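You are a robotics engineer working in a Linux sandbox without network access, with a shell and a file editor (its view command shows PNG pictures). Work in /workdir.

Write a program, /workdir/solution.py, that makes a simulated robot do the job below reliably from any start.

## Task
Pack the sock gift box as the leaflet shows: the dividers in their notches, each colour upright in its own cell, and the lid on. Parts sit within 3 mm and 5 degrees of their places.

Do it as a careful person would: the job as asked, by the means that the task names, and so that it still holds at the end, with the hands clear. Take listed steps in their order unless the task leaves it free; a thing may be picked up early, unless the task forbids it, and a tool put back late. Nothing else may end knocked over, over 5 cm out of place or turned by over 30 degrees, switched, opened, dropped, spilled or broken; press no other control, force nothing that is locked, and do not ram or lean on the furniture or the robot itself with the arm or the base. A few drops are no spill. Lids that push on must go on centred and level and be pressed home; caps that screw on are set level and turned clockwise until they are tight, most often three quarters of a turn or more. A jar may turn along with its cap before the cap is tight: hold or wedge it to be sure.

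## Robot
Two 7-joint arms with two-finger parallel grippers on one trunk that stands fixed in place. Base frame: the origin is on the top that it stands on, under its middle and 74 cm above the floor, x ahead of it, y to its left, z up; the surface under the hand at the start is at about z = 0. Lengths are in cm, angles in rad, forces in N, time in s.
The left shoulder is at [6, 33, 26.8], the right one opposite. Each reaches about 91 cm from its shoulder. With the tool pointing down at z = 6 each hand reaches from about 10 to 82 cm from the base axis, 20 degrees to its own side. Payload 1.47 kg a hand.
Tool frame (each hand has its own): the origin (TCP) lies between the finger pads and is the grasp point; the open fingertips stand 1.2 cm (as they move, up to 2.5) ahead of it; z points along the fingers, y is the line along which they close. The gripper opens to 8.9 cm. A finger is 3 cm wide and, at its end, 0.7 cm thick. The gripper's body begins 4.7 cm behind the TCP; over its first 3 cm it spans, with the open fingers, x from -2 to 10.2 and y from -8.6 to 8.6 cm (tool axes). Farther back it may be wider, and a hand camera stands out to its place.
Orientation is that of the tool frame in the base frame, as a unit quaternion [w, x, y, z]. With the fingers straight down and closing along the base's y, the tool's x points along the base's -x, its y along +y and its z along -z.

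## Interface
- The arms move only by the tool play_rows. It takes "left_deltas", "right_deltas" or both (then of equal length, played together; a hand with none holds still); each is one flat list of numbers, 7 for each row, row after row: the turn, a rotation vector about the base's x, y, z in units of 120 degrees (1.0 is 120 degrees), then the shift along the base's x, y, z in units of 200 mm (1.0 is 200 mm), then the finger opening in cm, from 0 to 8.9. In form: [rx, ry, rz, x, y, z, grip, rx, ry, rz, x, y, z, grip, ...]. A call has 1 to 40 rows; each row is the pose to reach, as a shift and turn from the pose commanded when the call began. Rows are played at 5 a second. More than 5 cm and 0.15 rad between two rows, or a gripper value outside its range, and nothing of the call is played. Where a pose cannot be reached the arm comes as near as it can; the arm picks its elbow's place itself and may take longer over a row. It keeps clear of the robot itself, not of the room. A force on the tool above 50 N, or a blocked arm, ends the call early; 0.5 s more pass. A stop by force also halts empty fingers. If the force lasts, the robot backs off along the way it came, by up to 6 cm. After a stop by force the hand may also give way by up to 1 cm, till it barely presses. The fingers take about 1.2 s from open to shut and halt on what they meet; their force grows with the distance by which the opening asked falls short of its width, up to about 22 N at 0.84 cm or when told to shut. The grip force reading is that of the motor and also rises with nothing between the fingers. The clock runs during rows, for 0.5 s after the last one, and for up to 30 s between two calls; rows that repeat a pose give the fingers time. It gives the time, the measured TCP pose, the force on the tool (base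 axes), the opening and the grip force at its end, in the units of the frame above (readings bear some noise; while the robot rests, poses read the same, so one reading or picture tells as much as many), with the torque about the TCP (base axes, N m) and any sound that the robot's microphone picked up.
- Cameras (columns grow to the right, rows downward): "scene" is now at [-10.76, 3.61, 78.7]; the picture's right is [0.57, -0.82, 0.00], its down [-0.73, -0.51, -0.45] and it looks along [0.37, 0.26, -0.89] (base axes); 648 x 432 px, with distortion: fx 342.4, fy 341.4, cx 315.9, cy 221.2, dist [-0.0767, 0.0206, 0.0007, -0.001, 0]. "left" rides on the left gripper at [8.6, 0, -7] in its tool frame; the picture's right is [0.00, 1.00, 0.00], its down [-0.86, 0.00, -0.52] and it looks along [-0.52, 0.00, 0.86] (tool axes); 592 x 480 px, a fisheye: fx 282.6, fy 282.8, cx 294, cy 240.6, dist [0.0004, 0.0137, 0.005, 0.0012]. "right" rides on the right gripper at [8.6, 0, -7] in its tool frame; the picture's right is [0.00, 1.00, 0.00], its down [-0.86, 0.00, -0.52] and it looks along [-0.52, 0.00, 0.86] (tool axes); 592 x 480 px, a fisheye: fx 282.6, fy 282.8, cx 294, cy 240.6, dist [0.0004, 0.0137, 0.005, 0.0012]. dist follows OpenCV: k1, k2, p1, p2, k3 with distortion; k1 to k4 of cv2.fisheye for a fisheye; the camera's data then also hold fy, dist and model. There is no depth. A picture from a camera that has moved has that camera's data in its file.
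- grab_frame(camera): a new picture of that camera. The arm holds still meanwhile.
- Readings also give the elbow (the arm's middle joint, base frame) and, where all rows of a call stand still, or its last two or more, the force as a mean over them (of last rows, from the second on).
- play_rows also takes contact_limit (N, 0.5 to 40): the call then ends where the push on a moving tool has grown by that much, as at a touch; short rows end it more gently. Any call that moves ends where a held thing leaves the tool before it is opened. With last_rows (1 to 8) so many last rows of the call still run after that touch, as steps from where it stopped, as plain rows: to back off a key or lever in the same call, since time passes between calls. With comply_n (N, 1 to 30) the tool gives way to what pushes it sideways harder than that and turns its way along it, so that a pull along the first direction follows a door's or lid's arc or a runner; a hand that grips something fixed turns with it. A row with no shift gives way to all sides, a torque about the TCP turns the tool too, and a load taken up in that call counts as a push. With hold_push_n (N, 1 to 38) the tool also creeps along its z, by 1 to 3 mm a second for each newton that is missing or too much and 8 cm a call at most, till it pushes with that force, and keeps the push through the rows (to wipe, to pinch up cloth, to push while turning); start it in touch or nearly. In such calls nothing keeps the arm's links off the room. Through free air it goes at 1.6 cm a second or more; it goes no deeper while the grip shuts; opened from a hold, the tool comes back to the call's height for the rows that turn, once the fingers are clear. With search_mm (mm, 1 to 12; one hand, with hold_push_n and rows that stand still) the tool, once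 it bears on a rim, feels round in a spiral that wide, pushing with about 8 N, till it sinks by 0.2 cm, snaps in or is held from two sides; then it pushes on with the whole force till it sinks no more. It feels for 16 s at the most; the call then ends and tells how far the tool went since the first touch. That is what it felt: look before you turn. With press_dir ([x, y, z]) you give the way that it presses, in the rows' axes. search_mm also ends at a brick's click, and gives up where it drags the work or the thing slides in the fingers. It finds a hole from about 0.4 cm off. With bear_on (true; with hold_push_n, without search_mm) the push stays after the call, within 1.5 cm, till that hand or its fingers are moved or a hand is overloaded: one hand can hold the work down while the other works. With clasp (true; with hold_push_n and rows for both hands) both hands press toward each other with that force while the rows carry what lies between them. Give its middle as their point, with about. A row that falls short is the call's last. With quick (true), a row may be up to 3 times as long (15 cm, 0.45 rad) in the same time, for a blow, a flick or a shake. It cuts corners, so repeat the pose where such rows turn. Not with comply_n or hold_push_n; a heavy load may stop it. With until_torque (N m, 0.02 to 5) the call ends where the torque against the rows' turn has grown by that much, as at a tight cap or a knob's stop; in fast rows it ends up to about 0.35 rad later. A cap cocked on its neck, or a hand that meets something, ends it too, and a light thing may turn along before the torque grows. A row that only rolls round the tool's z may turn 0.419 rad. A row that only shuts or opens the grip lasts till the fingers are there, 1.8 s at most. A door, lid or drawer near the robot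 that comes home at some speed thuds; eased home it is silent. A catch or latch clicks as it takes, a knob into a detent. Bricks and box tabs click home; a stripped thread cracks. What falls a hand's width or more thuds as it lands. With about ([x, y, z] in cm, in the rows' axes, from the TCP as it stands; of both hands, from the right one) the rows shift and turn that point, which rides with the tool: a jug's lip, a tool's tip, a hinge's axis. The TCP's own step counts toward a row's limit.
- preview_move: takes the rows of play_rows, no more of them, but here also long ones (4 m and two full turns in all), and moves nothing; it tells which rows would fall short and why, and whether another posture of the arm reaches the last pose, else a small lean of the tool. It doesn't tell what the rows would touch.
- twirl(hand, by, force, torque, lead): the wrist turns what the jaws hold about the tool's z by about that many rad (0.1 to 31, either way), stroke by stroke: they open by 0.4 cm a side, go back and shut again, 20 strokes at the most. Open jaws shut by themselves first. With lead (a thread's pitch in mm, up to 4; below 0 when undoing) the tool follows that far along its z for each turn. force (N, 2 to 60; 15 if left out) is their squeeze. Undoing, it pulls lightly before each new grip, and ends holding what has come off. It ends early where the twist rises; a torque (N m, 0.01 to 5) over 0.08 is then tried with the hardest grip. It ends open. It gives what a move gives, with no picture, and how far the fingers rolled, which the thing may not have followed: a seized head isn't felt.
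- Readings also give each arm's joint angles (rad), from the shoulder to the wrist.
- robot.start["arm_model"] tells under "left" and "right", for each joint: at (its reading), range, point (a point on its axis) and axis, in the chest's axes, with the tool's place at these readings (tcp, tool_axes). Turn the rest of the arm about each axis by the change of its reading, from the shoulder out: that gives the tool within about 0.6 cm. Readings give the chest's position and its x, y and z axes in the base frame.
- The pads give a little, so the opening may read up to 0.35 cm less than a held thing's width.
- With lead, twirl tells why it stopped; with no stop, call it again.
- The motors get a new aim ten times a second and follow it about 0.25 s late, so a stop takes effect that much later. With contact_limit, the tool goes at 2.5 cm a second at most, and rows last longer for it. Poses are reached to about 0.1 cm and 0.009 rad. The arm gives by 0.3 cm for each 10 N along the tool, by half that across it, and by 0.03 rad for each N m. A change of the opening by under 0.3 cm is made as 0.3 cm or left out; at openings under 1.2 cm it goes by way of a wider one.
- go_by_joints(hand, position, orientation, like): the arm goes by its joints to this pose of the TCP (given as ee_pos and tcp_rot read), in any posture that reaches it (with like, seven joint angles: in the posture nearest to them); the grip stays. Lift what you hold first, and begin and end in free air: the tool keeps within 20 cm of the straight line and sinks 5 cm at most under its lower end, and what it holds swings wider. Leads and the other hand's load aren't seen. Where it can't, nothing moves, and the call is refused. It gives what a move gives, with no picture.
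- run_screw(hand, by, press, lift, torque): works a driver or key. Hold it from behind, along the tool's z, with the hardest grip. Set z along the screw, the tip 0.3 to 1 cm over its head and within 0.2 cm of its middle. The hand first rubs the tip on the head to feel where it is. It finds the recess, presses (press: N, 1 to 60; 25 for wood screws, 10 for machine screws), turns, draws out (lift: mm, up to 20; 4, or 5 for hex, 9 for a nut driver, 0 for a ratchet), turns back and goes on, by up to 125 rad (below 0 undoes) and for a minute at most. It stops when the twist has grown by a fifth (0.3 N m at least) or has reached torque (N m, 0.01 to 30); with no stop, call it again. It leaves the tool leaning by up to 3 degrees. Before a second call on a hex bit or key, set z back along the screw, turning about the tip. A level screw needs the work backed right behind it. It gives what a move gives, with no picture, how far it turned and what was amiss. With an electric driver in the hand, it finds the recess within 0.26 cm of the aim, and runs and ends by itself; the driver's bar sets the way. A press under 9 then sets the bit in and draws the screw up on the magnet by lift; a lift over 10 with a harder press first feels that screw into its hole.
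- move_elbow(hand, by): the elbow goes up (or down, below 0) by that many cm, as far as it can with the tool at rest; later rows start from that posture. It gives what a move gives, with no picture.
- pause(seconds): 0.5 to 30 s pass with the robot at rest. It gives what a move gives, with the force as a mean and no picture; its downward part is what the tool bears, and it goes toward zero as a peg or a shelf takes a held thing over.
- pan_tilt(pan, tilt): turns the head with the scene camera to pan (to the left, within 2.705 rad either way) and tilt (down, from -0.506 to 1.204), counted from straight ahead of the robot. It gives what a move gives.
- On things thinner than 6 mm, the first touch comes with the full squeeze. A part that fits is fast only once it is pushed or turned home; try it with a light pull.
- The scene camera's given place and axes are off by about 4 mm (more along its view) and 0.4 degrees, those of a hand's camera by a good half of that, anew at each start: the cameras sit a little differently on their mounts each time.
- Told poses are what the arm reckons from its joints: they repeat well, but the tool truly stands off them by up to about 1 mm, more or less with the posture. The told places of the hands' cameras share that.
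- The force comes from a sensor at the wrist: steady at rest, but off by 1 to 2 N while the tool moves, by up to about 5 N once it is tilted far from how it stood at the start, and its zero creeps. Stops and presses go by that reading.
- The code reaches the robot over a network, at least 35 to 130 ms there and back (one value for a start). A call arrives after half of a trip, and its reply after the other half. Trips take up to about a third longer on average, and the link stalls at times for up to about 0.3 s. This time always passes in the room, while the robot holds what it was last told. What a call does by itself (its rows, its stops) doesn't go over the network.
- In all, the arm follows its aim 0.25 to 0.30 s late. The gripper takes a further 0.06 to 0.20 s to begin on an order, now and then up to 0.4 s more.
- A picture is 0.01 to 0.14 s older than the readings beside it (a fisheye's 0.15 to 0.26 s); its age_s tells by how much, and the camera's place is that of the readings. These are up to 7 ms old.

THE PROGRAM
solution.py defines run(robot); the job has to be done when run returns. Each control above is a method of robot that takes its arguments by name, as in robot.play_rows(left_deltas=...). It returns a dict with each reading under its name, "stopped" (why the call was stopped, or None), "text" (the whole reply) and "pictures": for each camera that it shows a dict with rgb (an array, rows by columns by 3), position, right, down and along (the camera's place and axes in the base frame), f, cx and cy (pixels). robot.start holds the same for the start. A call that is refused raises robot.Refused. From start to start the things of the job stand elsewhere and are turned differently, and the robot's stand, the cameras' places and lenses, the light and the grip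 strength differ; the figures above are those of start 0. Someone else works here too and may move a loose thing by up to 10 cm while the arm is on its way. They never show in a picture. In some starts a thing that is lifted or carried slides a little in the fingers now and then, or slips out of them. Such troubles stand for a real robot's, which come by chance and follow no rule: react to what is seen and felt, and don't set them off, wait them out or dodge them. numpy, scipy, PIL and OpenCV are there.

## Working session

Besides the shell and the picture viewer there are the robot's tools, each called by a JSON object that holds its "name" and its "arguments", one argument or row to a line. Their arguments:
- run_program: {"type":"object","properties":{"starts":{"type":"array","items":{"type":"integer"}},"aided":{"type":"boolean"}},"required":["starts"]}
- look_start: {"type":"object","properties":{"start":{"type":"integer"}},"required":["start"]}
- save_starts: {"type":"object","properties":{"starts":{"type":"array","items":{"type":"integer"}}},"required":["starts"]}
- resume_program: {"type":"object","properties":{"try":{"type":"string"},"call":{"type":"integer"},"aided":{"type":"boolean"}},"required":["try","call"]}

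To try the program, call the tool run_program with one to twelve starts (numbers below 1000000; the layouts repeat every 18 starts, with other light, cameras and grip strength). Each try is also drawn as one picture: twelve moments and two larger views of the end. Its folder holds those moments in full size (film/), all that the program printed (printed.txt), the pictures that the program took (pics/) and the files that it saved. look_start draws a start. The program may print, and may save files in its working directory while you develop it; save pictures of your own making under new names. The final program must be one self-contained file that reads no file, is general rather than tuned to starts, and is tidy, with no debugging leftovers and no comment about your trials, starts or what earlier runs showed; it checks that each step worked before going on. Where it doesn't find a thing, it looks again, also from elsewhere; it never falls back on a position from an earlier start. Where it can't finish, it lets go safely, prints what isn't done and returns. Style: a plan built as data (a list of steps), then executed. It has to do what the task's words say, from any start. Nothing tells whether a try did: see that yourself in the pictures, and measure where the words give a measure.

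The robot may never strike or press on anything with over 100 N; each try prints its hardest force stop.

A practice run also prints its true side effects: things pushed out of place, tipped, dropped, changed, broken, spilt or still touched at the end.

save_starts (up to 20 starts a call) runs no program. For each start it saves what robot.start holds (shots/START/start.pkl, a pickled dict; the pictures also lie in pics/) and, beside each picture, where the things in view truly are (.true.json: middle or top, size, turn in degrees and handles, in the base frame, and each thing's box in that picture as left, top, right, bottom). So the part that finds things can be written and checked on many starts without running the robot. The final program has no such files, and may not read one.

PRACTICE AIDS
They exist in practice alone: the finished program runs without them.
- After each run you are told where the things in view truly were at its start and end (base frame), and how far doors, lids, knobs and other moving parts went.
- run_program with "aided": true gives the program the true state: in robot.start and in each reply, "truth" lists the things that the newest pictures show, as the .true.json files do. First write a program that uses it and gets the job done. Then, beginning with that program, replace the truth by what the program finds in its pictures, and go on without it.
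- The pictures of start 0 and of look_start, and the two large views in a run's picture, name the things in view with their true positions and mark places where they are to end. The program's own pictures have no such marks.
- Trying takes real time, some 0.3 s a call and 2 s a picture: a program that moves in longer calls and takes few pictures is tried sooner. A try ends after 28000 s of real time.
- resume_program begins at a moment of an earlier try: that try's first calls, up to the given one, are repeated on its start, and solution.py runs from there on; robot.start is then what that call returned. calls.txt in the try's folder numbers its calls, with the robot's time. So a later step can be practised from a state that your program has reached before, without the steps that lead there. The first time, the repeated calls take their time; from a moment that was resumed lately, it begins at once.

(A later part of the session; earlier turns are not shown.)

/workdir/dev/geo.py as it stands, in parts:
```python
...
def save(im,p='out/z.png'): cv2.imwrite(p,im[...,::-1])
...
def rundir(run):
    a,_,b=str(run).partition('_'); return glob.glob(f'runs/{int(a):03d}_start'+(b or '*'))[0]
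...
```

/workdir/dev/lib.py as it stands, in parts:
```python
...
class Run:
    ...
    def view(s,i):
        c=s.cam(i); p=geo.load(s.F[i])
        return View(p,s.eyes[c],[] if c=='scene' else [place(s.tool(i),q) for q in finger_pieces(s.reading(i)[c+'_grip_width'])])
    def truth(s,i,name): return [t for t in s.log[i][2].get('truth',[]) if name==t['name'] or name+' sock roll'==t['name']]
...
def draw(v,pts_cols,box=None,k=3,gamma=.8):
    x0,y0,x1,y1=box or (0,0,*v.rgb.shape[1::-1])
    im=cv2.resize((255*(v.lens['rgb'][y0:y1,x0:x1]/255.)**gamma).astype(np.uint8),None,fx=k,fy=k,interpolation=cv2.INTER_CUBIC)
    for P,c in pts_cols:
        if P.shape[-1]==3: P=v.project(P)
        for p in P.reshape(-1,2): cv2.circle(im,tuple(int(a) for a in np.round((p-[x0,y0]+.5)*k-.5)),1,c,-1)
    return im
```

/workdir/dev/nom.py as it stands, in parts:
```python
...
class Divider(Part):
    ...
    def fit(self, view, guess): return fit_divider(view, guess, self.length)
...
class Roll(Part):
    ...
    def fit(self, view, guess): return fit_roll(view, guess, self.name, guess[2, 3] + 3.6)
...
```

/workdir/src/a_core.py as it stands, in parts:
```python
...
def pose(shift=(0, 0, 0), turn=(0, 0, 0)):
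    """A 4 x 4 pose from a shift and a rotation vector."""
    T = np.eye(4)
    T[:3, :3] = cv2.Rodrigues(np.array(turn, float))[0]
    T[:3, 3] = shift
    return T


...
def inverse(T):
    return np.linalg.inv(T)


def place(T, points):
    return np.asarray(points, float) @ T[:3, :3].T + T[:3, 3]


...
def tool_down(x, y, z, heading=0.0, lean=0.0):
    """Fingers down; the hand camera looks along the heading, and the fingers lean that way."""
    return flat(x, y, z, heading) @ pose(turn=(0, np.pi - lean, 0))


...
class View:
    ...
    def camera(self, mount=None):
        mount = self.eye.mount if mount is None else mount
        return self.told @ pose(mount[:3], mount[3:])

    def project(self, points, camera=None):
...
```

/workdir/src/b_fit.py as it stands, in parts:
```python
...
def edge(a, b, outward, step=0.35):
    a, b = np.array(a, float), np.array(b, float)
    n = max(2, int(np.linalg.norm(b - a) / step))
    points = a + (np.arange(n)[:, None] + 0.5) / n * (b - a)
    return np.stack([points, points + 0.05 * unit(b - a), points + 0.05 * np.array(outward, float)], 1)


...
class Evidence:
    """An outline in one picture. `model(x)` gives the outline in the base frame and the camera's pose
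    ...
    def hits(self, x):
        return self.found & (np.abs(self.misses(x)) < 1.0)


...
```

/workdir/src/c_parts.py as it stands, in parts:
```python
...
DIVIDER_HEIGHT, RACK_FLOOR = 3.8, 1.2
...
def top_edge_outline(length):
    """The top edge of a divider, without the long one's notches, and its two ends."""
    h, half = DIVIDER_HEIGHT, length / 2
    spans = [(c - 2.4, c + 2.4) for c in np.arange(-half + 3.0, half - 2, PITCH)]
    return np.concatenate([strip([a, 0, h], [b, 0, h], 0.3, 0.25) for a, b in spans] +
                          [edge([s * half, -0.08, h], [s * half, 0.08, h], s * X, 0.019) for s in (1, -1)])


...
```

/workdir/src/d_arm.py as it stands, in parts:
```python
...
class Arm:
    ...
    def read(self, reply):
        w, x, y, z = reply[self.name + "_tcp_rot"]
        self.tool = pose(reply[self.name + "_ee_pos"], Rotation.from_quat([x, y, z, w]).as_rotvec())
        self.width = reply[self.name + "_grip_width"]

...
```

View /workdir/out/z.png

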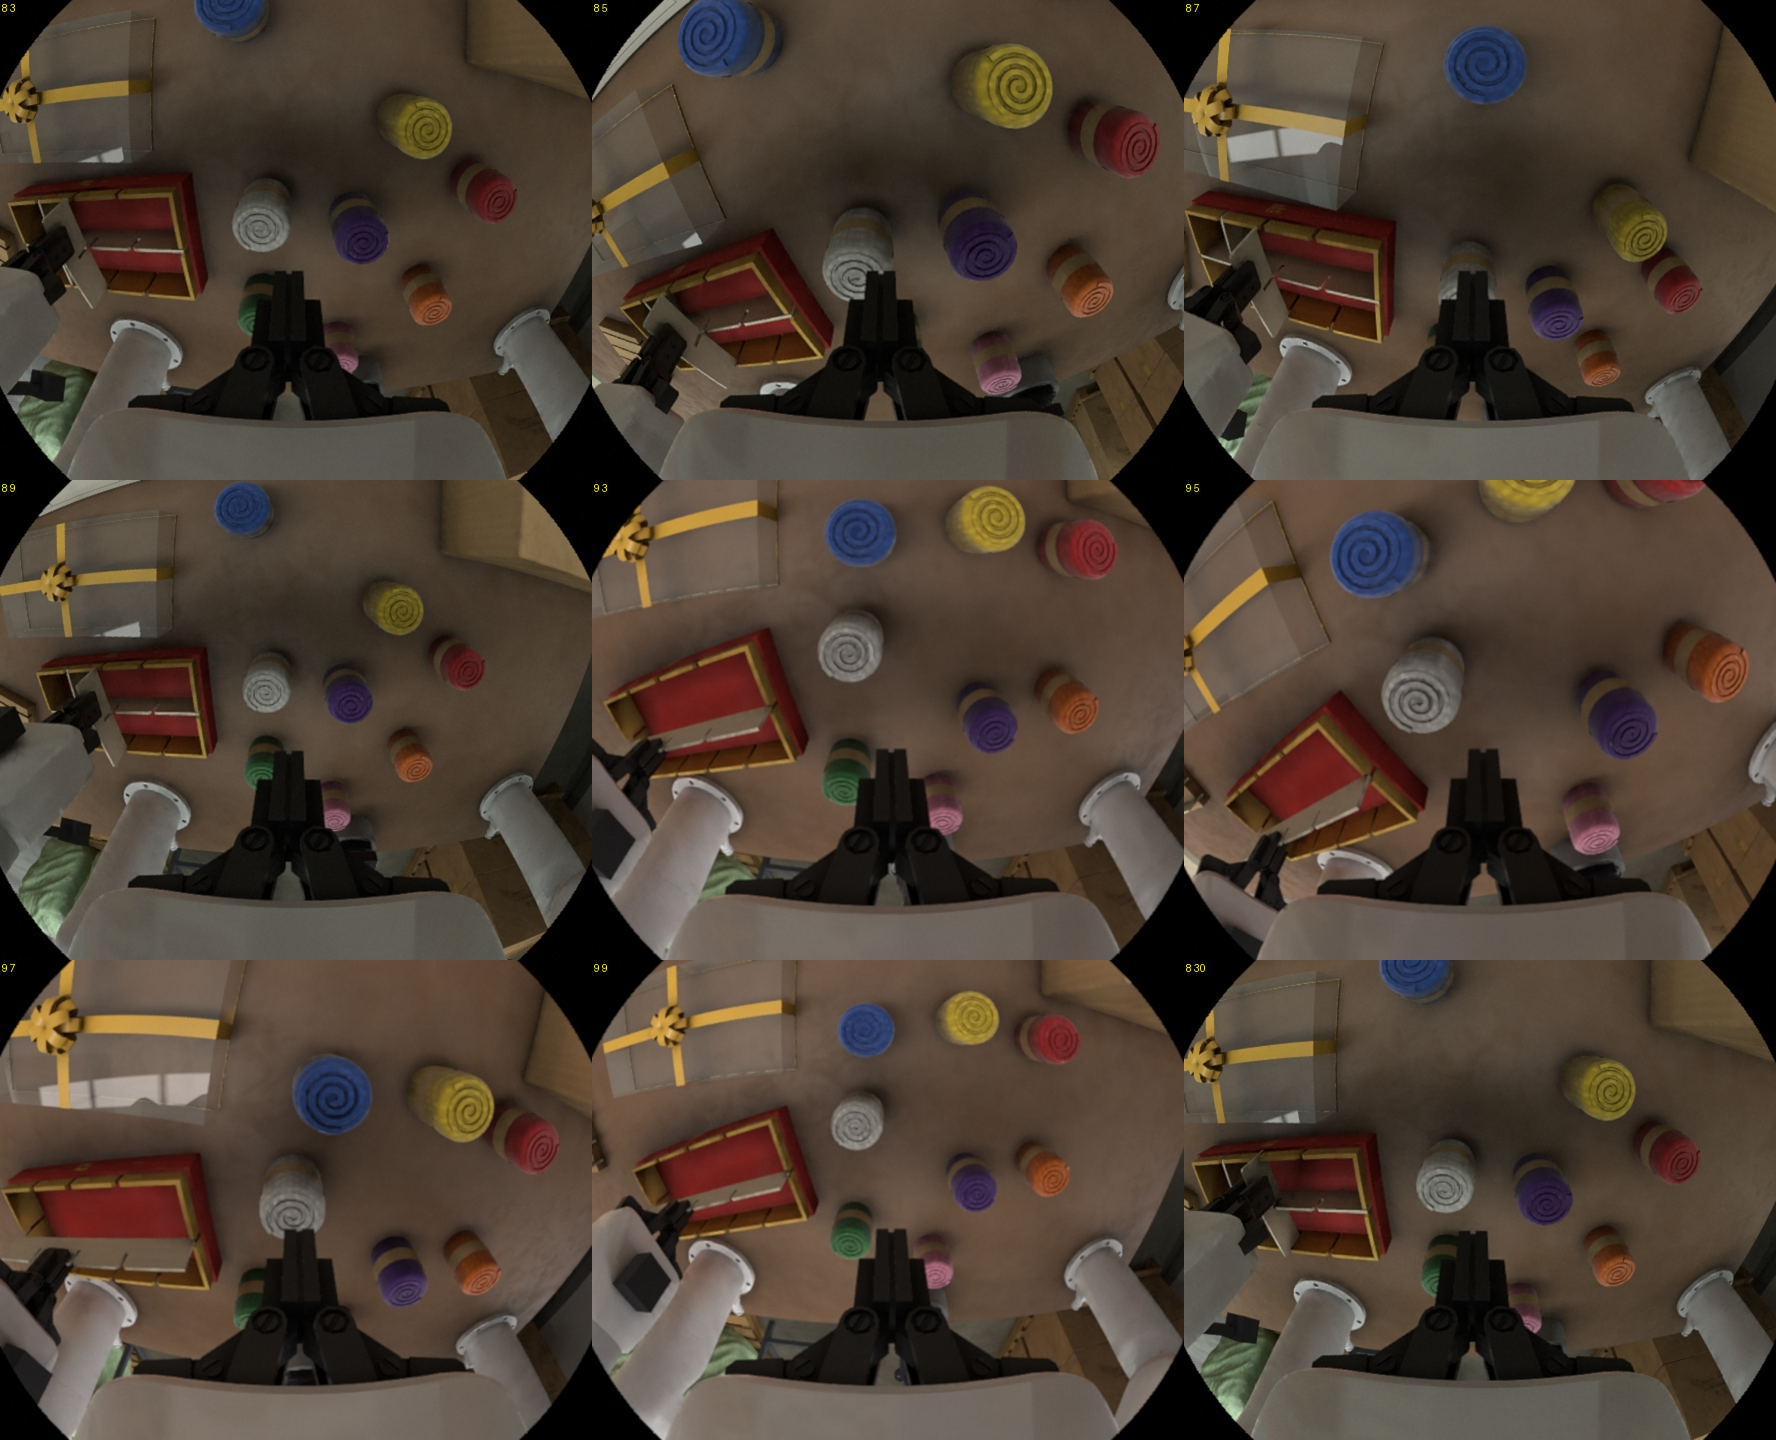

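```bash
cd /workdir && cat >> src/c_parts.py <<'E'


def divider_outline(length, eye):
    """The top edge, and what shows of the other edges from `eye`."""
    h, half, side = DIVIDER_HEIGHT, length / 2, 0.15 * np.sign(eye[1])
    outline = [top_edge_outline(length)]
    if abs(eye[1]) > 3:
        outline.append(edge([-half, side, 0], [half, side, 0], -Z, 0.25))
        for s in (1, -1):
            y = -side if s * eye[0] > half else side
            outline.append(edge([s * half, y, 0.2], [s * half, y, h - 0.3], s * X, 0.25))
    return np.concatenate(outline)


def mover(guess, frame, spread):
    free = np.flatnonzero(spread)

    def moved(x):
        change = np.zeros(6)
        change[free] = x
        return frame @ pose(change[:3], change[3:]) @ inverse(frame) @ guess
    return moved, np.array(spread)[free]


def held_divider(views, guess, tool, length):
    moved, spread = mover(guess, tool, [0.5, 0.1, 0.5, 0, 0.1, 0.01])
    ev = []
    for v in views:
        o = divider_outline(length, place(inverse(guess), v.camera()[:3, 3]))
        ev.append(Evidence(v, (v.rgb[..., 2] / 2) ** 1.75 * 2, lambda x, v=v, o=o: (place(moved(x), o), v.camera()), 0.1))
    x = fit(ev[:1], spread, (20, 8, 4, 2))
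    x0 = x
    x = fit(ev, spread, (7, 5, 3, 2, 2), x)
    return moved(x), x0, x, ev
E
cat src/a_core.py src/b_fit.py src/c_parts.py src/d_arm.py dev/nom.py src/z_dev.py > solution.py
cat > dev/q.py <<'E'
exec(open('dev/lib.py').read())
ims=[]
for r,src,L,off in (8,'7_1',11.9,2.9),(9,'7_2',23.5,-2):
    S=Run(src); os.system(f'cp {S.dir}/eyes.pkl {geo.rundir(r)}/'); R=Run(r)
    tool=R.tool(1); G=inverse(tool_down(off,0,4.5)); vl=R.view(1)
    for i in (3,5,7,9):
        T,x0,x,ev=held_divider([vl,R.view(i)],tool@G,tool,L)
        print(r,i,x0[:3],np.degrees(x0[3]).round(1),'|',x[:3],np.degrees(x[3]).round(1),place(T,[0,0,1.9]),[(int(e.hits(x).sum()),int(e.inside.sum())) for e in ev])
        e=ev[1]; c=e.view.project(place(T,[0,0,1.9])).astype(int); x0_=max(0,c[0]-(70 if r==8 else 50)); 
        ims.append(draw(e.view,[(e.model(x)[0][:,0],(0,255,0)),(e.marks[e.hits(x)],(0,0,255))],(x0_,c[1]-100,x0_+190,c[1]+90),2.5,.6))
    print([t for t in R.truth(1,'long divider')+R.truth(1,'short divider') if t['tilt']])
geo.save(np.vstack([np.hstack(ims[:4]),np.hstack(ims[4:])]))
E
python3 dev/q.py | grep -v differs
```

```text
8 3 [ 0.09  -0.049  0.277] -4.0 | [ 0.174 -0.048  0.266] -7.0 [26.964 31.429  6.291] [(46, 46), (119, 165)]
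8 5 [ 0.09  -0.049  0.277] -4.0 | [ 0.169 -0.049  0.214] -6.8 [26.961 31.428  6.35 ] [(46, 46), (106, 154)]
8 7 [ 0.09  -0.049  0.277] -4.0 | [ 0.167 -0.043  0.215] -6.8 [26.963 31.432  6.35 ] [(46, 46), (121, 165)]
8 9 [ 0.09  -0.049  0.277] -4.0 | [ 0.171 -0.049  0.236] -6.9 [26.964 31.428  6.323] [(46, 46), (117, 165)]
[{'name': 'short divider', 'centre': [27.0, 31.5, 6.3], 'size': [11.9, 0.3, 3.8], 'yaw': 179.0, 'tilt': 7, 'foot_top_z': [3.7, 9.0]}]
9 3 [-0.07   0.052  0.081] 0.7 | [-0.111  0.031  0.429] 3.5 [22.903 26.657  6.396] [(59, 59), (173, 288)]
9 5 [-0.07   0.052  0.081] 0.7 | [-0.097  0.026  0.458] 3.3 [22.896 26.659  6.375] [(55, 55), (202, 288)]
9 7 [-0.07   0.052  0.081] 0.7 | [-0.102  0.042  0.423] 3.3 [22.917 26.657  6.41 ] [(60, 60), (200, 277)]
9 9 [-0.07   0.052  0.081] 0.7 | [-0.113  0.015  0.474] 3.8 [22.88  26.666  6.341] [(50, 50), (179, 288)]
[{'name': 'long divider', 'centre': [22.9, 26.6, 6.4], 'size': [23.5, 0.3, 3.8], 'yaw': -79.0, 'tilt': 3, 'foot_top_z': [3.9, 9.0]}]
```

View /workdir/out/z.png

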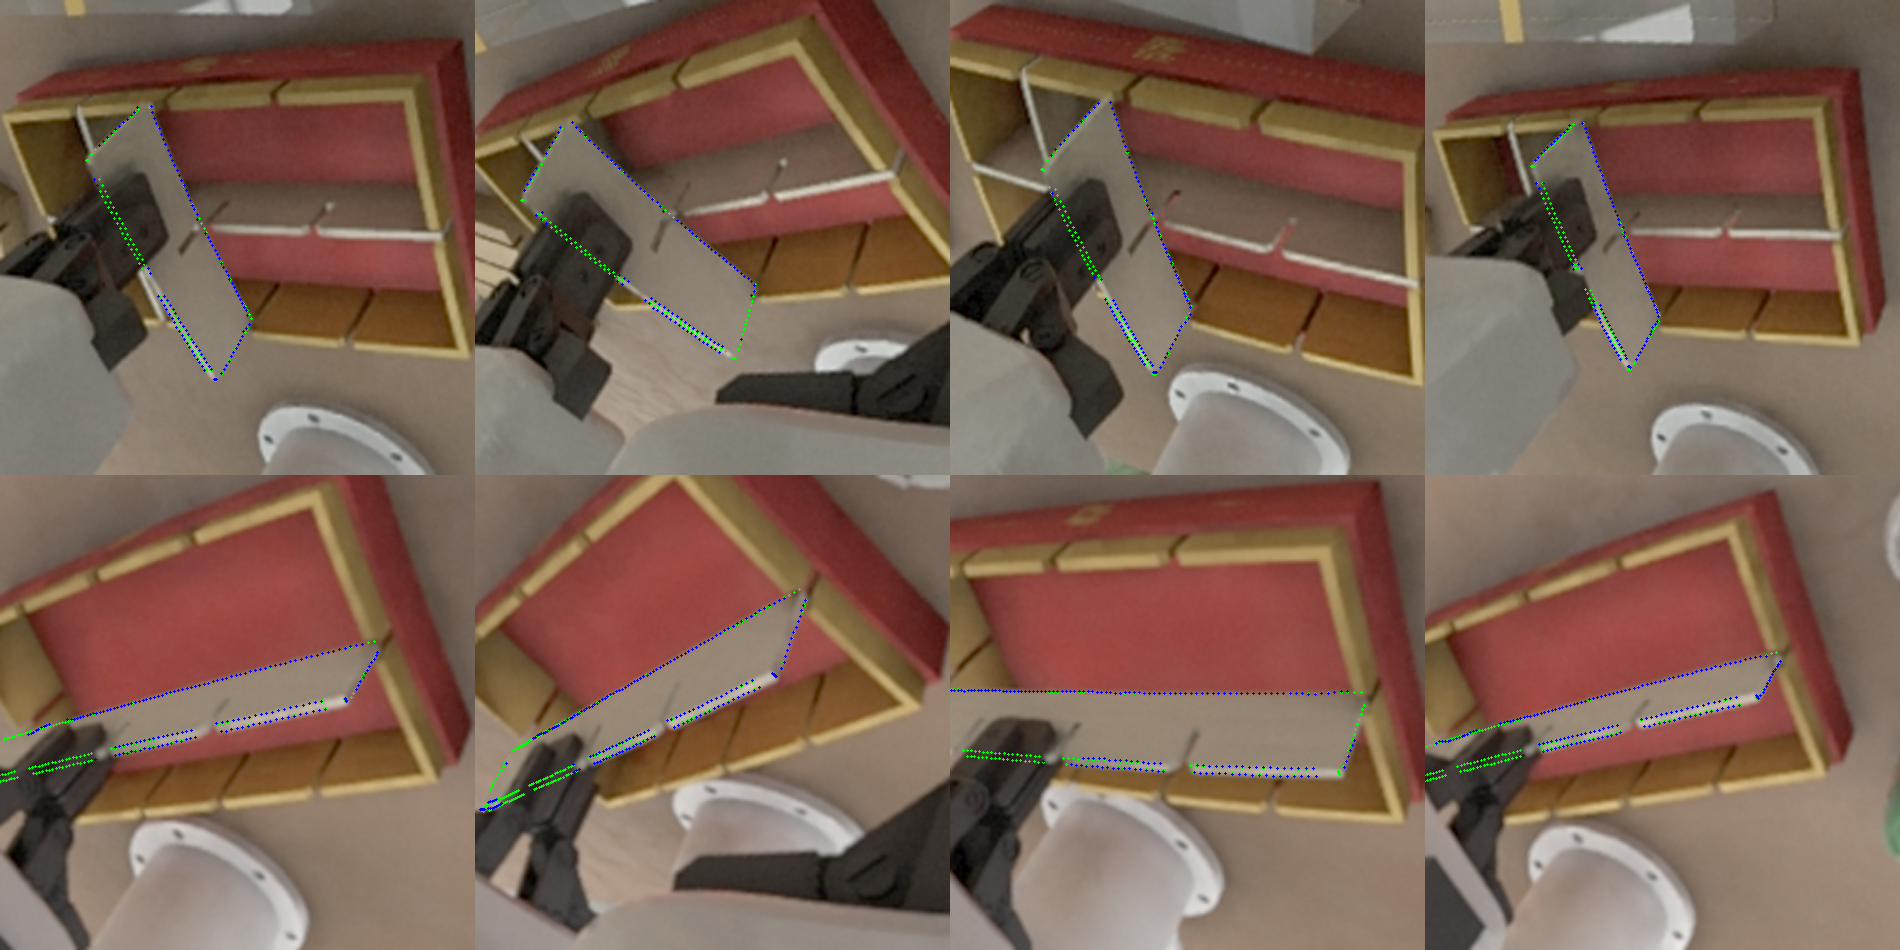

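```bash
cd /workdir && wc -l src/*.py dev/*.py && cat src/a_core.py src/b_fit.py
```

```text
  198 src/a_core.py
  111 src/b_fit.py
  238 src/c_parts.py
  113 src/d_arm.py
   32 src/z_dev.py
   10 dev/calls.py
   89 dev/exp1.py
   11 dev/exp2.py
   46 dev/geo.py
   26 dev/kin.py
   29 dev/lib.py
   31 dev/lib0.py
   28 dev/m.py
   15 dev/mont.py
  202 dev/nom.py
   12 dev/q.py
   29 dev/t_find.py
    5 dev/tr.py
 1225 total
import itertools

import cv2
import numpy as np
from scipy.spatial.transform import Rotation

# ---------------------------------------------------------------- geometry

X, Y, Z = np.eye(3)


def unit(v):
    return v / np.maximum(np.linalg.norm(v, axis=-1, keepdims=True), 1e-9)


def wrap(angle, period=2 * np.pi):
    return (angle + period / 2) % period - period / 2


def pose(shift=(0, 0, 0), turn=(0, 0, 0)):
    """A 4 x 4 pose from a shift and a rotation vector."""
    T = np.eye(4)
    T[:3, :3] = cv2.Rodrigues(np.array(turn, float))[0]
    T[:3, 3] = shift
    return T


def flat(x, y, z=0.0, yaw=0.0):
    return pose((x, y, z), (0, 0, yaw))


def inverse(T):
    return np.linalg.inv(T)


def place(T, points):
    return np.asarray(points, float) @ T[:3, :3].T + T[:3, 3]


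def turn_of(T):
    return Rotation.from_matrix(T[:3, :3]).as_rotvec()


def yaw_of(T):
    return np.arctan2(T[1, 0], T[0, 0])


def raised(T, by):
    return pose((0, 0, by)) @ T


def apart(A, B):
    """Distance (cm) and angle (rad) between two poses."""
    return np.linalg.norm(A[:3, 3] - B[:3, 3]), np.linalg.norm(turn_of(A @ inverse(B)))


def between(A, B, share):
    change = inverse(A) @ B
    return A @ pose(share * change[:3, 3], share * turn_of(change))


def tool_down(x, y, z, heading=0.0, lean=0.0):
    """Fingers down; the hand camera looks along the heading, and the fingers lean that way."""
    return flat(x, y, z, heading) @ pose(turn=(0, np.pi - lean, 0))


def level_grid(height, centre, half, step):
    """Points of a level plane; rows run along x, columns along y."""
    xs, ys = (c + step * np.arange(-round(h / step), round(h / step) + 1) for c, h in zip(centre, half))
    return np.stack(np.meshgrid(xs, ys, [height], indexing="ij"), -1)[:, :, 0]


def heading_of(tool):
    return np.arctan2(-tool[0, 1], tool[1, 1])


# ------------------------------------------------------------ the hand (cm, tool frame)

WIDE = 8.9      # the widest opening
WRIST = 25.0    # how far the wrist lies behind the grasp point
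CLEAR = 15.0    # at this height of the grasp point, the fingers and what they hold pass over all parts


def lattice(*axes):
    return np.array(list(itertools.product(*axes)), float)


def fingertip(opening):
    return 2.5 - 1.3 * (max(opening, 0) / WIDE) ** 2.5


def finger_pieces(opening):
    """Points on the convex pieces of both fingers: tip, shank and link."""
    tip, inner, across = fingertip(opening), opening / 2, (-1.5, 0, 1.5)
    pieces = [lattice(across, (inner, inner + 0.7), (tip, tip - 0.9, tip - 1.7)),
              lattice(across, (inner, inner + 1.15), (tip - 1.7, tip - 3.3, tip - 5)),
              np.vstack([lattice(across, (inner + 0.3, inner + 1.9), [tip - 4.5]),
                         lattice(across, (inner + 0.3, max(5.5, inner + 4)), [-4.7])])]
    return [piece * [1, side, 1] for piece in pieces for side in (1, -1)]


HAND_BODY = np.vstack([lattice((-2, 2), (-8.6, -4, 0, 4, 8.6), (-4.7, -7.7)), lattice((6, 10.2), (-2.5, 2.5), (-4.7, -9)),
                       lattice((-4, 4), (-4, 4), (-10, -17, -WRIST))])


# ------------------------------------------------------------------ pictures


class Eye:
    """What is learnt about one camera: how it sits on its mount and how it shows the table."""

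    def __init__(self):
        self.mount = np.zeros(6)
        self.table = None


class View:
    """One picture. Its colours are taken relative to the table's, which cancels light and colour cast."""

    def __init__(self, picture, eye, fingers=()):
        self.lens, self.eye = picture, eye
        self.told = np.eye(4)
        axes = np.array([picture["right"], picture["down"], picture["along"]], float).T
        self.told[:3, :3] = Rotation.from_matrix(axes).as_matrix()
        self.told[:3, 3] = picture["position"]
        raw = cv2.GaussianBlur(picture["rgb"].astype(np.float32), (0, 0), 0.6) + 1
        self.shows = self._unhidden(raw.shape[:2], fingers)
        self.rgb = raw / self._table_colour(raw)
        self.tone = self._tone(self.rgb)

    def _unhidden(self, shape, fingers):
        """1 where the picture shows the room, 0 where it shows the camera's own hand or the rim of its lens."""
        shows = np.ones(shape, np.float32)
        for piece in fingers:
            cv2.fillConvexPoly(shows, cv2.convexHull(np.int32(self.project(piece).round())), 0)
        if self.lens["model"] == "fisheye":
            rows, columns = np.indices(shape)
            shows[np.hypot(columns - self.lens["cx"], rows - self.lens["cy"]) > 1.08 * self.lens["f"]] = 0
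            shows[rows > self.lens["cy"] + 0.6 * self.lens["f"]] = 0
        return cv2.erode(shows, np.ones((7, 7)), borderValue=0)

    @staticmethod
    def _tone(rgb):
        """Log ratios red : green and green : blue, and log brightness."""
        r, g, b = np.moveaxis(np.log(rgb), -1, 0)
        return np.stack([r - g, g - b, (r + g + b) / 3], -1)

    def _table_colour(self, raw):
        eye = self.eye
        seen = self.from_above(raw, 0, (28, 20), (26, 46), 0.5).reshape(-1, 3)
        seen = seen[seen.min(1) > 8]
        hue = self._tone(seen)[:, :2]
        if eye.table is None:
            bins = np.arange(0.0, 0.7, 0.02)
            count = cv2.GaussianBlur(np.histogram2d(*hue.T, bins=[bins + 0.1, bins])[0], (0, 0), 1)
            i, j = np.unravel_index(count.argmax(), count.shape)
            eye.table = np.median(seen[np.abs(hue - [bins[i] + 0.11, bins[j] + 0.01]).max(1) < 0.05], 0)
        bare = seen[np.abs(hue - self._tone(eye.table)[:2]).max(1) < 0.06]
        gain = np.median(bare.sum(1)) / eye.table.sum() if len(bare) > 200 else 1.0
        return (eye.table * gain).astype(np.float32)

    def camera(self, mount=None):
        mount = self.eye.mount if mount is None else mount
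        return self.told @ pose(mount[:3], mount[3:])

    def project(self, points, camera=None):
        camera = self.camera() if camera is None else camera
        x, y, z = np.moveaxis((points - camera[:3, 3]) @ camera[:3, :3], -1, 0)
        lens = self.lens
        k = lens["dist"]
        if lens["model"] == "fisheye":
            r = np.maximum(np.hypot(x, y), 1e-9)
            t = np.minimum(np.arctan2(r, z), 1.5)
            s = t * (1 + t ** 2 * (k[0] + t ** 2 * (k[1] + t ** 2 * (k[2] + t ** 2 * k[3])))) / r
            u, v = x * s, y * s
        else:
            a, b = x / np.maximum(z, 1e-3), y / np.maximum(z, 1e-3)
            r2 = np.minimum(a * a + b * b, 3.0)
            s = 1 + r2 * (k[0] + r2 * (k[1] + r2 * k[4]))
            u = a * s + 2 * k[2] * a * b + k[3] * (r2 + 2 * a * a)
            v = b * s + k[2] * (r2 + 2 * b * b) + 2 * k[3] * a * b
        return np.stack([lens["f"] * u + lens["cx"], lens["fy"] * v + lens["cy"]], -1)

    @staticmethod
    def sample(image, pixels):
        grid = np.clip(pixels, -9, 2000).astype(np.float32)
        grid = grid.reshape(-1, pixels.shape[-2], 2)
        out = cv2.remap(image, grid, None, cv2.INTER_LINEAR)
        return out.reshape(pixels.shape[:-1] + image.shape[2:])

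    def from_above(self, image, height, centre, half, step):
        """The image laid onto the level plane at that height."""
        return self.sample(image, self.project(level_grid(height, centre, half, step)))

    def like(self, colour):
        """How well each pixel matches a colour, from 0 to 1."""
        mean, spread = TONES[colour]
        return np.exp(-0.5 * (((self.tone - np.float32(mean)) / np.float32(spread)) ** 2).sum(-1) ** 2 / 2)


# -------------------------------------------------- fitting outlines to pictures
# An outline is an array (n, 3, 3): points on edges, each with a neighbour along
# its edge and a neighbour just outside the face that the edge bounds.


def edge(a, b, outward, step=0.35):
    a, b = np.array(a, float), np.array(b, float)
    n = max(2, int(np.linalg.norm(b - a) / step))
    points = a + (np.arange(n)[:, None] + 0.5) / n * (b - a)
    return np.stack([points, points + 0.05 * unit(b - a), points + 0.05 * np.array(outward, float)], 1)


def strip(a, b, width, step=0.35):
    """Both long edges of a level strip."""
    a, b = np.array(a, float), np.array(b, float)
    side = np.cross(Z, unit(b - a))
    return np.concatenate([edge(a + s * width / 2 * side, b + s * width / 2 * side, s * side, step) for s in (1, -1)])


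class Evidence:
    """An outline in one picture. `model(x)` gives the outline in the base frame and the camera's pose
    for the unknowns x. A grey `field` falls across the edges, by `contrast` at least; with `colour`, the
    field tells where the thing's colour is, and any change of colour on its border counts."""

    def __init__(self, view, field, model, contrast=0.12, colour=False):
        self.view, self.field, self.model, self.contrast, self.colour = view, field, model, contrast, colour

    def seek(self, x, reach):
        """Looks for each edge within `reach` pixels of where x puts it."""
        at, along, out = np.moveaxis(self.view.project(*self.model(x)), 1, 0)
        along = unit(along - at)
        normal = along[:, ::-1] * [1, -1]
        self.normal = normal * np.where(((out - at) * normal).sum(1) < 0, -1, 1)[:, None]
        steps = np.arange(-reach - 1.5, reach + 1.6, 0.5)

        def profile(image, shift=0.0):
            line = at[:, None] + (steps[:, None] + shift) * self.normal[:, None]
            return sum(self.view.sample(image, line + s * along[:, None]) for s in (-1, 0, 1)) / 3

        values = profile(self.view.rgb if self.colour else self.field)
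        fall = values[:, :-4] - values[:, 4:]
        weight = 1.0
        if self.colour:
            fall = np.linalg.norm(fall, axis=-1)
            inner = np.maximum(profile(self.field, -2), profile(self.field, -3.5))
            weight = (inner * (1 - 0.8 * profile(self.field, 2.5)))[:, 3:-3]
        steps = steps[2:-2]
        peak = (fall[:, 1:-1] >= fall[:, :-2]) & (fall[:, 1:-1] > fall[:, 2:])
        strength = peak * weight * np.minimum(fall[:, 1:-1], 4 * self.contrast)
        best = (strength / (1 + (steps[1:-1] / reach) ** 2)).argmax(1) + 1
        before, top, after = (fall[np.arange(len(at)), best + d] for d in (-1, 0, 1))
        offset = steps[best] + 0.25 * np.clip((after - before) / np.maximum(2 * top - before - after, 1e-6), -1, 1)
        self.inside = self.view.sample(self.view.shows, at) > 0.5
        self.found = self.inside & (strength[np.arange(len(at)), best - 1] > self.contrast * (0.5 if self.colour else 1))
        self.marks = at + offset[:, None] * self.normal

    def misses(self, x):
        outline, camera = self.model(x)
        return ((self.view.project(outline[:, 0], camera) - self.marks) * self.normal).sum(1)

    def hits(self, x):
        return self.found & (np.abs(self.misses(x)) < 1.0)


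def fit(evidence, spread, reaches=(7, 4, 2, 2), start=None):
    """The unknowns that lay all outlines onto their edges; `spread` is how far from zero each may well be."""
    spread = np.array(spread, float)
    x = np.zeros(len(spread)) if start is None else np.array(start, float)
    for reach in reaches:
        for e in evidence:
            e.seek(x, reach)
        found = np.concatenate([e.found for e in evidence])
        misses = lambda x: np.concatenate([e.misses(x) for e in evidence])[found]
        r = misses(x)
        slope = np.stack([(misses(x + d) - r) / 1e-4 for d in 1e-4 * np.eye(len(x))], 1)
        step = np.zeros(len(x))
        for scale in reach * np.array([0.6, 0.4, 0.3, 0.25, 0.25]):
            weighted = slope.T / (1 + ((r + slope @ step) / scale) ** 2) ** 2
            step = -np.linalg.solve(weighted @ slope + np.diag(spread ** -2), weighted @ r + x / spread ** 2)
        x = x + step
    return x


def search(layers, pattern, size, step, yaws):
    """Best match of a pattern in images laid out by View.from_above: (score, dx, dy, yaw).

    `pattern(u, v)` gives, for each image, its weights at points of its own frame within `size` of its middle."""
    axis = step * np.arange(-round(size / step), round(size / step) + 1)
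    gx, gy = np.meshgrid(axis, axis, indexing="ij")
    best = (-np.inf, 0, 0, 0)
    for yaw in yaws:
        c, s = np.cos(yaw), np.sin(yaw)
        score = sum(cv2.filter2D(np.float32(layer), -1, np.float32(kernel), borderType=cv2.BORDER_CONSTANT)
                    for layer, kernel in zip(layers, pattern(c * gx + s * gy, c * gy - s * gx)))
        i, j = np.unravel_index(score.argmax(), score.shape)
        if score[i, j] > best[0]:
            best = (float(score[i, j]), (i - score.shape[0] // 2) * step, (j - score.shape[1] // 2) * step, yaw)
    return best


def share(mask):
    """Weights that take the mean over a mask."""
    return mask / max(mask.sum(), 1e-6)


def off_rectangle(u, v, half_u, half_v):
    """Distance outside a rectangle, negative inside."""
    du, dv = np.abs(u) - half_u, np.abs(v) - half_v
    return np.hypot(np.maximum(du, 0), np.maximum(dv, 0)) + np.minimum(np.maximum(du, dv), 0)
```

```bash
cd /workdir && cat src/c_parts.py
```

```text
# --------------------------------------------------------------- the parts (cm)
# Each part's frame lies in the middle of its underside, x along its length. The box's y points away from the robot.

PITCH, FLOOR, SHOULDER, RIM = 5.8, 0.4, 3.0, 4.4    # cell spacing; heights of the floor, the red wall and the liner
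BOX_HALF = (12.25, 6.45)
DIVIDER_HEIGHT, RACK_FLOOR = 3.8, 1.2
ROLL_RADIUS, ROLL_HEIGHT = 2.4, 6.2
LID_TOP, BOW_WIDTH = 4.4, 4.0
WORK_AREA = ((28, 20), (26, 56))                    # middle and half size of the table in front of the robot

# Colours relative to the table: middle and spread of View.tone.
TONES = {
    "red": ((0.85, -0.23, -0.45), (0.28, 0.16, 0.9)),
    "orange": ((0.43, 0.5, -0.1), (0.16, 0.22, 0.8)),
    "yellow": ((-0.06, 0.8, 0.0), (0.11, 0.3, 0.8)),
    "green": ((-0.72, 0.22, -0.3), (0.3, 0.25, 1.0)),
    "white": ((-0.21, -0.18, 0.5), (0.1, 0.11, 0.7)),
    "blue": ((-0.52, -0.72, -0.3), (0.25, 0.3, 1.0)),
    "pink": ((0.24, -0.39, 0.25), (0.18, 0.16, 0.8)),
    "purple": ((0.12, -0.84, -0.35), (0.22, 0.28, 1.0)),
    "liner": ((0.03, 0.4, 0.45), (0.14, 0.2, 0.45)),
    "floor": ((0.92, -0.13, -0.15), (0.25, 0.18, 0.8)),
    "ribbon": ((0.02, 0.6, 0.4), (0.11, 0.24, 0.5)),
    "card": ((-0.16, -0.1, 0.6), (0.1, 0.13, 0.6)),
}

RIM_LINES = [([c - 2.3, s * 5.85, RIM], [c + 2.3, s * 5.85, RIM]) for s in (1, -1) for c in (-8.7, -2.9, 2.9, 8.7)] + \
            [([s * 11.65, c - 2.3, RIM], [s * 11.65, c + 2.3, RIM]) for s in (1, -1) for c in (-2.9, 2.9)]
RIM_OUTLINE = np.concatenate([strip(a, b, 0.4) for a, b in RIM_LINES])
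RIBBON_OUTLINE = np.concatenate([part for s in (1, -1) for part in (
    strip([s * 3.2, 0, LID_TOP], [s * 11.8, 0, LID_TOP], 1.2), strip([0, s * 2.8, LID_TOP], [0, s * 6.1, LID_TOP], 1.2, 0.2))])


def level_change(T, x):
    return T @ flat(x[0], x[1], 0, x[2])


def nearest_turn(T, yaw):
    """T, or T turned half round: whichever is nearer to that yaw."""
    return T if abs(wrap(yaw_of(T) - yaw)) < np.pi / 2 else T @ flat(0, 0, 0, np.pi)


def outside(points, shapes):
    """Distance of points from the nearest of some (pose, half length, half width, rounding) footprints."""
    distance = np.full(points.shape[:-1], np.inf)
    for T, half_u, half_v, rounding in shapes:
        local = place(inverse(T), points)
        distance = np.minimum(distance, off_rectangle(local[..., 0], local[..., 1], half_u, half_v) - rounding)
    return distance


def thin_lines(view, field, height, area, step):
    """Where the field stands out in lines up to about 6 mm wide, seen from above."""
    fine = view.from_above(field, height, *area, step / 3)
    lines = cv2.morphologyEx(fine, cv2.MORPH_TOPHAT, cv2.getStructuringElement(cv2.MORPH_ELLIPSE, (9, 9)))
    lines = cv2.dilate(np.clip(lines / 0.45, 0, 1), np.ones((3, 3)))
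    shape = level_grid(height, *area, step).shape
    return cv2.resize(lines, (shape[1], shape[0]), interpolation=cv2.INTER_AREA)


def rim_evidence(view, model):
    return Evidence(view, view.rgb[..., 1], model)


def fit_box(view, guess):
    """The box's pose from its liner's rim, or None."""
    rim = rim_evidence(view, lambda x: (place(level_change(raised(guess, x[3]), x), RIM_OUTLINE), view.camera()))
    x = fit([rim], [1, 1, 0.1, 0.03])
    hits = rim.hits(x)
    ends = np.abs(RIM_OUTLINE[:, 0, 0]) > 11.2
    if hits.sum() < max(50, 0.35 * rim.inside.sum()) or min(hits[ends].sum(), hits[~ends].sum()) < 10:
        return None
    return level_change(guess, x)


def find_box(view, area=WORK_AREA):
    def pattern(u, v):
        d = off_rectangle(u, v, 11.65, 5.85)
        return share(np.abs(d) < 0.4) - share(np.abs(d - 1.6) < 0.4), 0.3 * (share(d < -1) - share(np.abs(d - 2.5) < 0.5))

    gold = view.like("liner") * view.rgb[..., 1]
    layers = thin_lines(view, gold, RIM, area, 0.4), view.from_above(view.like("floor"), RIM, *area, 0.4)
    score, dx, dy, yaw = search(layers, pattern, 16.5, 0.4, np.radians(np.arange(-180, 0, 2.5)))
    return fit_box(view, flat(area[0][0] + dx, area[0][1] + dy, 0, yaw)) if score > 0.25 else None


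def ribbon_evidence(view, model):
    return Evidence(view, view.rgb[..., 1] - view.rgb[..., 2], model, 0.1)


def fit_lid(view, guess):
    """The pose of the lid, lying level, from its ribbon, or None."""
    ribbon = ribbon_evidence(view, lambda x: (place(level_change(raised(guess, x[3]), x), RIBBON_OUTLINE), view.camera()))
    x = fit([ribbon], [1, 1, 0.1, 0.03])
    hits = ribbon.hits(x)
    across = np.abs(RIBBON_OUTLINE[:, 0, 0]) < 1
    if hits.sum() < max(40, 0.5 * ribbon.inside.sum()) or min(hits[across].sum(), hits[~across].sum()) < 10:
        return None
    return level_change(guess, x)


def find_lid(view, area=WORK_AREA, height=0.0):
    def pattern(u, v):
        d = np.minimum(off_rectangle(u, v, 12, 0), off_rectangle(u, v, 0, 6.2))
        away = np.hypot(u, v) > 3.5
        return [0.8 * share(d < 0.55) + 0.2 * share(np.hypot(u, v) < 1.8) - share(away & (np.abs(d - 1.5) < 0.4))]

    gold = view.from_above(view.like("ribbon"), height + LID_TOP, *area, 0.4)
    score, dx, dy, yaw = search([gold], pattern, 14.5, 0.4, np.radians(np.arange(-180, 0, 3)))
    return fit_lid(view, flat(area[0][0] + dx, area[0][1] + dy, height, yaw)) if score > 0.3 else None


def top_edge_outline(length):
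    """The top edge of a divider, without the long one's notches, and its two ends."""
    h, half = DIVIDER_HEIGHT, length / 2
    spans = [(c - 2.4, c + 2.4) for c in np.arange(-half + 3.0, half - 2, PITCH)]
    return np.concatenate([strip([a, 0, h], [b, 0, h], 0.3, 0.25) for a, b in spans] +
                          [edge([s * half, -0.08, h], [s * half, 0.08, h], s * X, 0.019) for s in (1, -1)])


def fit_divider(view, guess, length):
    """The pose of a standing divider from its bright top edge, or None."""
    outline = top_edge_outline(length)
    top = Evidence(view, view.rgb[..., 1], lambda x: (place(level_change(guess, x), outline), view.camera()), 0.15)
    x = fit([top], [0.5, 0.5, 0.05])
    hits = top.hits(x)
    if hits[:-16].sum() < max(25, 0.55 * top.inside[:-16].sum()) or hits[-16:].sum() < 4:
        return None
    return level_change(guess, x)


def find_divider(view, length, taken, area=WORK_AREA):
    """A divider of that length that stands in the rack, clear of the footprints `taken`."""
    def pattern(u, v):
        on, beside = np.exp(-(v / 0.3) ** 2), np.abs(np.abs(v) - 1.2) < 0.25
        along, beyond = np.abs(u) < length / 2, np.abs(np.abs(u) - length / 2 - 1.7) < 1.3
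        return [share(on * along) - 0.7 * share(beside & along) - 0.9 * share(on * beyond)]

    height = RACK_FLOOR + DIVIDER_HEIGHT
    lines = thin_lines(view, view.like("card") * view.rgb[..., 1], height, area, 0.33)
    lines *= outside(level_grid(height, *area, 0.33), taken) > 0
    yaws = np.radians(np.arange(-180, 0, 50 / length))
    score, dx, dy, yaw = search([lines], pattern, length / 2 + 3.2, 0.33, yaws)
    guess = flat(area[0][0] + dx, area[0][1] + dy, RACK_FLOOR, yaw)
    return fit_divider(view, guess, length) if score > 0.35 else None


def roll_outline(T, eye, keep=None):
    """The silhouette of a roll seen from `eye`: both rounded ends, then the two sides. Also which points show."""
    radius, rounding = ROLL_RADIUS - 0.04, 0.7
    eye = place(inverse(T), eye)
    toward = np.arctan2(eye[1], eye[0])
    angles = toward + np.linspace(0, 2 * np.pi, 56, endpoint=False)
    radial = np.stack([np.cos(angles), np.sin(angles), 0 * angles], 1)
    pieces, shown = [], []
    for height, up in (ROLL_HEIGHT - rounding, 1), (rounding, -1):
        core = (radius - rounding) * radial + height * Z
        sight = eye - core
        normal = unit(radial * np.abs(sight[:, 2:]) - Z * ((sight * radial).sum(1) * np.sign(sight[:, 2]))[:, None])
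        points = core + rounding * normal
        pieces.append(np.stack([points, points + 0.05 * np.cross(Z, radial), points + 0.05 * normal], 1))
        shown.append(up * normal[:, 2] > -0.03)
    spread = np.arccos(min(1, radius / np.hypot(eye[0], eye[1])))
    for angle in toward + spread, toward - spread:
        out = np.array([np.cos(angle), np.sin(angle), 0])
        pieces.append(edge(radius * out + rounding * Z, radius * out + (ROLL_HEIGHT - rounding) * Z, out, 0.39))
        shown.append(np.full(len(pieces[-1]), spread > 0.4))
    outline, shown = np.concatenate(pieces), np.concatenate(shown)
    return (place(T, outline), shown) if keep is None else place(T, outline[keep])


def fit_roll(view, guess, colour, above=3.6):
    """The pose of an upright roll from the part of its silhouette over that height, or None."""
    eye = view.camera()[:3, 3]
    outline, shown = roll_outline(guess, eye)
    keep = shown & (outline[:, 0, 2] > above)
    moved = lambda x: pose((x[0], x[1], 0)) @ guess
    shape = Evidence(view, view.like(colour), lambda x: (roll_outline(moved(x), eye, keep), view.camera()), 0.15, True)
    pixel = np.linalg.norm(eye - place(guess, ROLL_HEIGHT * Z)) / view.lens["f"]
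    x = fit([shape], [1, 1], (1.0 / pixel, 0.6 / pixel, max(2, 0.3 / pixel), max(2, 0.2 / pixel)))
    good = shape.found & (np.abs(shape.misses(x)) < max(1.0, 0.15 / pixel))
    top = view.sample(shape.field, view.project(level_grid(guess[2, 3] + ROLL_HEIGHT, moved(x)[:2, 3], (1.2, 1.2), 0.3)))
    return moved(x) if good.mean() > 0.55 and top.mean() > 0.5 else None


def find_roll(view, colour, taken, area=WORK_AREA):
    """The roll of that colour, upright on the table and clear of the footprints `taken`."""
    def pattern(u, v):
        r = np.hypot(u, v)
        return [share(r < 2.1) - share(np.abs(r - 3.3) < 0.5)]

    grid = level_grid(ROLL_HEIGHT, *area, 0.25)
    seen = view.sample(view.like(colour), view.project(grid))
    free = outside(grid, taken) > 0
    for _ in range(3):
        score, dx, dy, _ = search([seen * free], pattern, 4, 0.25, [0])
        guess = flat(area[0][0] + dx, area[0][1] + dy)
        found = fit_roll(view, guess, colour) if score > 0.3 else None
        if found is not None or score <= 0.3:
            return found
        free &= outside(grid, [(guess, 0, 0, 3)]) > 0
    return None


def divider_outline(length, eye):
    """The top edge, and what shows of the other edges from `eye`."""
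    h, half, side = DIVIDER_HEIGHT, length / 2, 0.15 * np.sign(eye[1])
    outline = [top_edge_outline(length)]
    if abs(eye[1]) > 3:
        outline.append(edge([-half, side, 0], [half, side, 0], -Z, 0.25))
        for s in (1, -1):
            y = -side if s * eye[0] > half else side
            outline.append(edge([s * half, y, 0.2], [s * half, y, h - 0.3], s * X, 0.25))
    return np.concatenate(outline)


def mover(guess, frame, spread):
    free = np.flatnonzero(spread)

    def moved(x):
        change = np.zeros(6)
        change[free] = x
        return frame @ pose(change[:3], change[3:]) @ inverse(frame) @ guess
    return moved, np.array(spread)[free]


def held_divider(views, guess, tool, length):
    moved, spread = mover(guess, tool, [0.5, 0.1, 0.5, 0, 0.1, 0.01])
    ev = []
    for v in views:
        o = divider_outline(length, place(inverse(guess), v.camera()[:3, 3]))
        ev.append(Evidence(v, (v.rgb[..., 2] / 2) ** 1.75 * 2, lambda x, v=v, o=o: (place(moved(x), o), v.camera()), 0.1))
    x = fit(ev[:1], spread, (20, 8, 4, 2))
    x0 = x
    x = fit(ev, spread, (7, 5, 3, 2, 2), x)
    return moved(x), x0, x, ev
```

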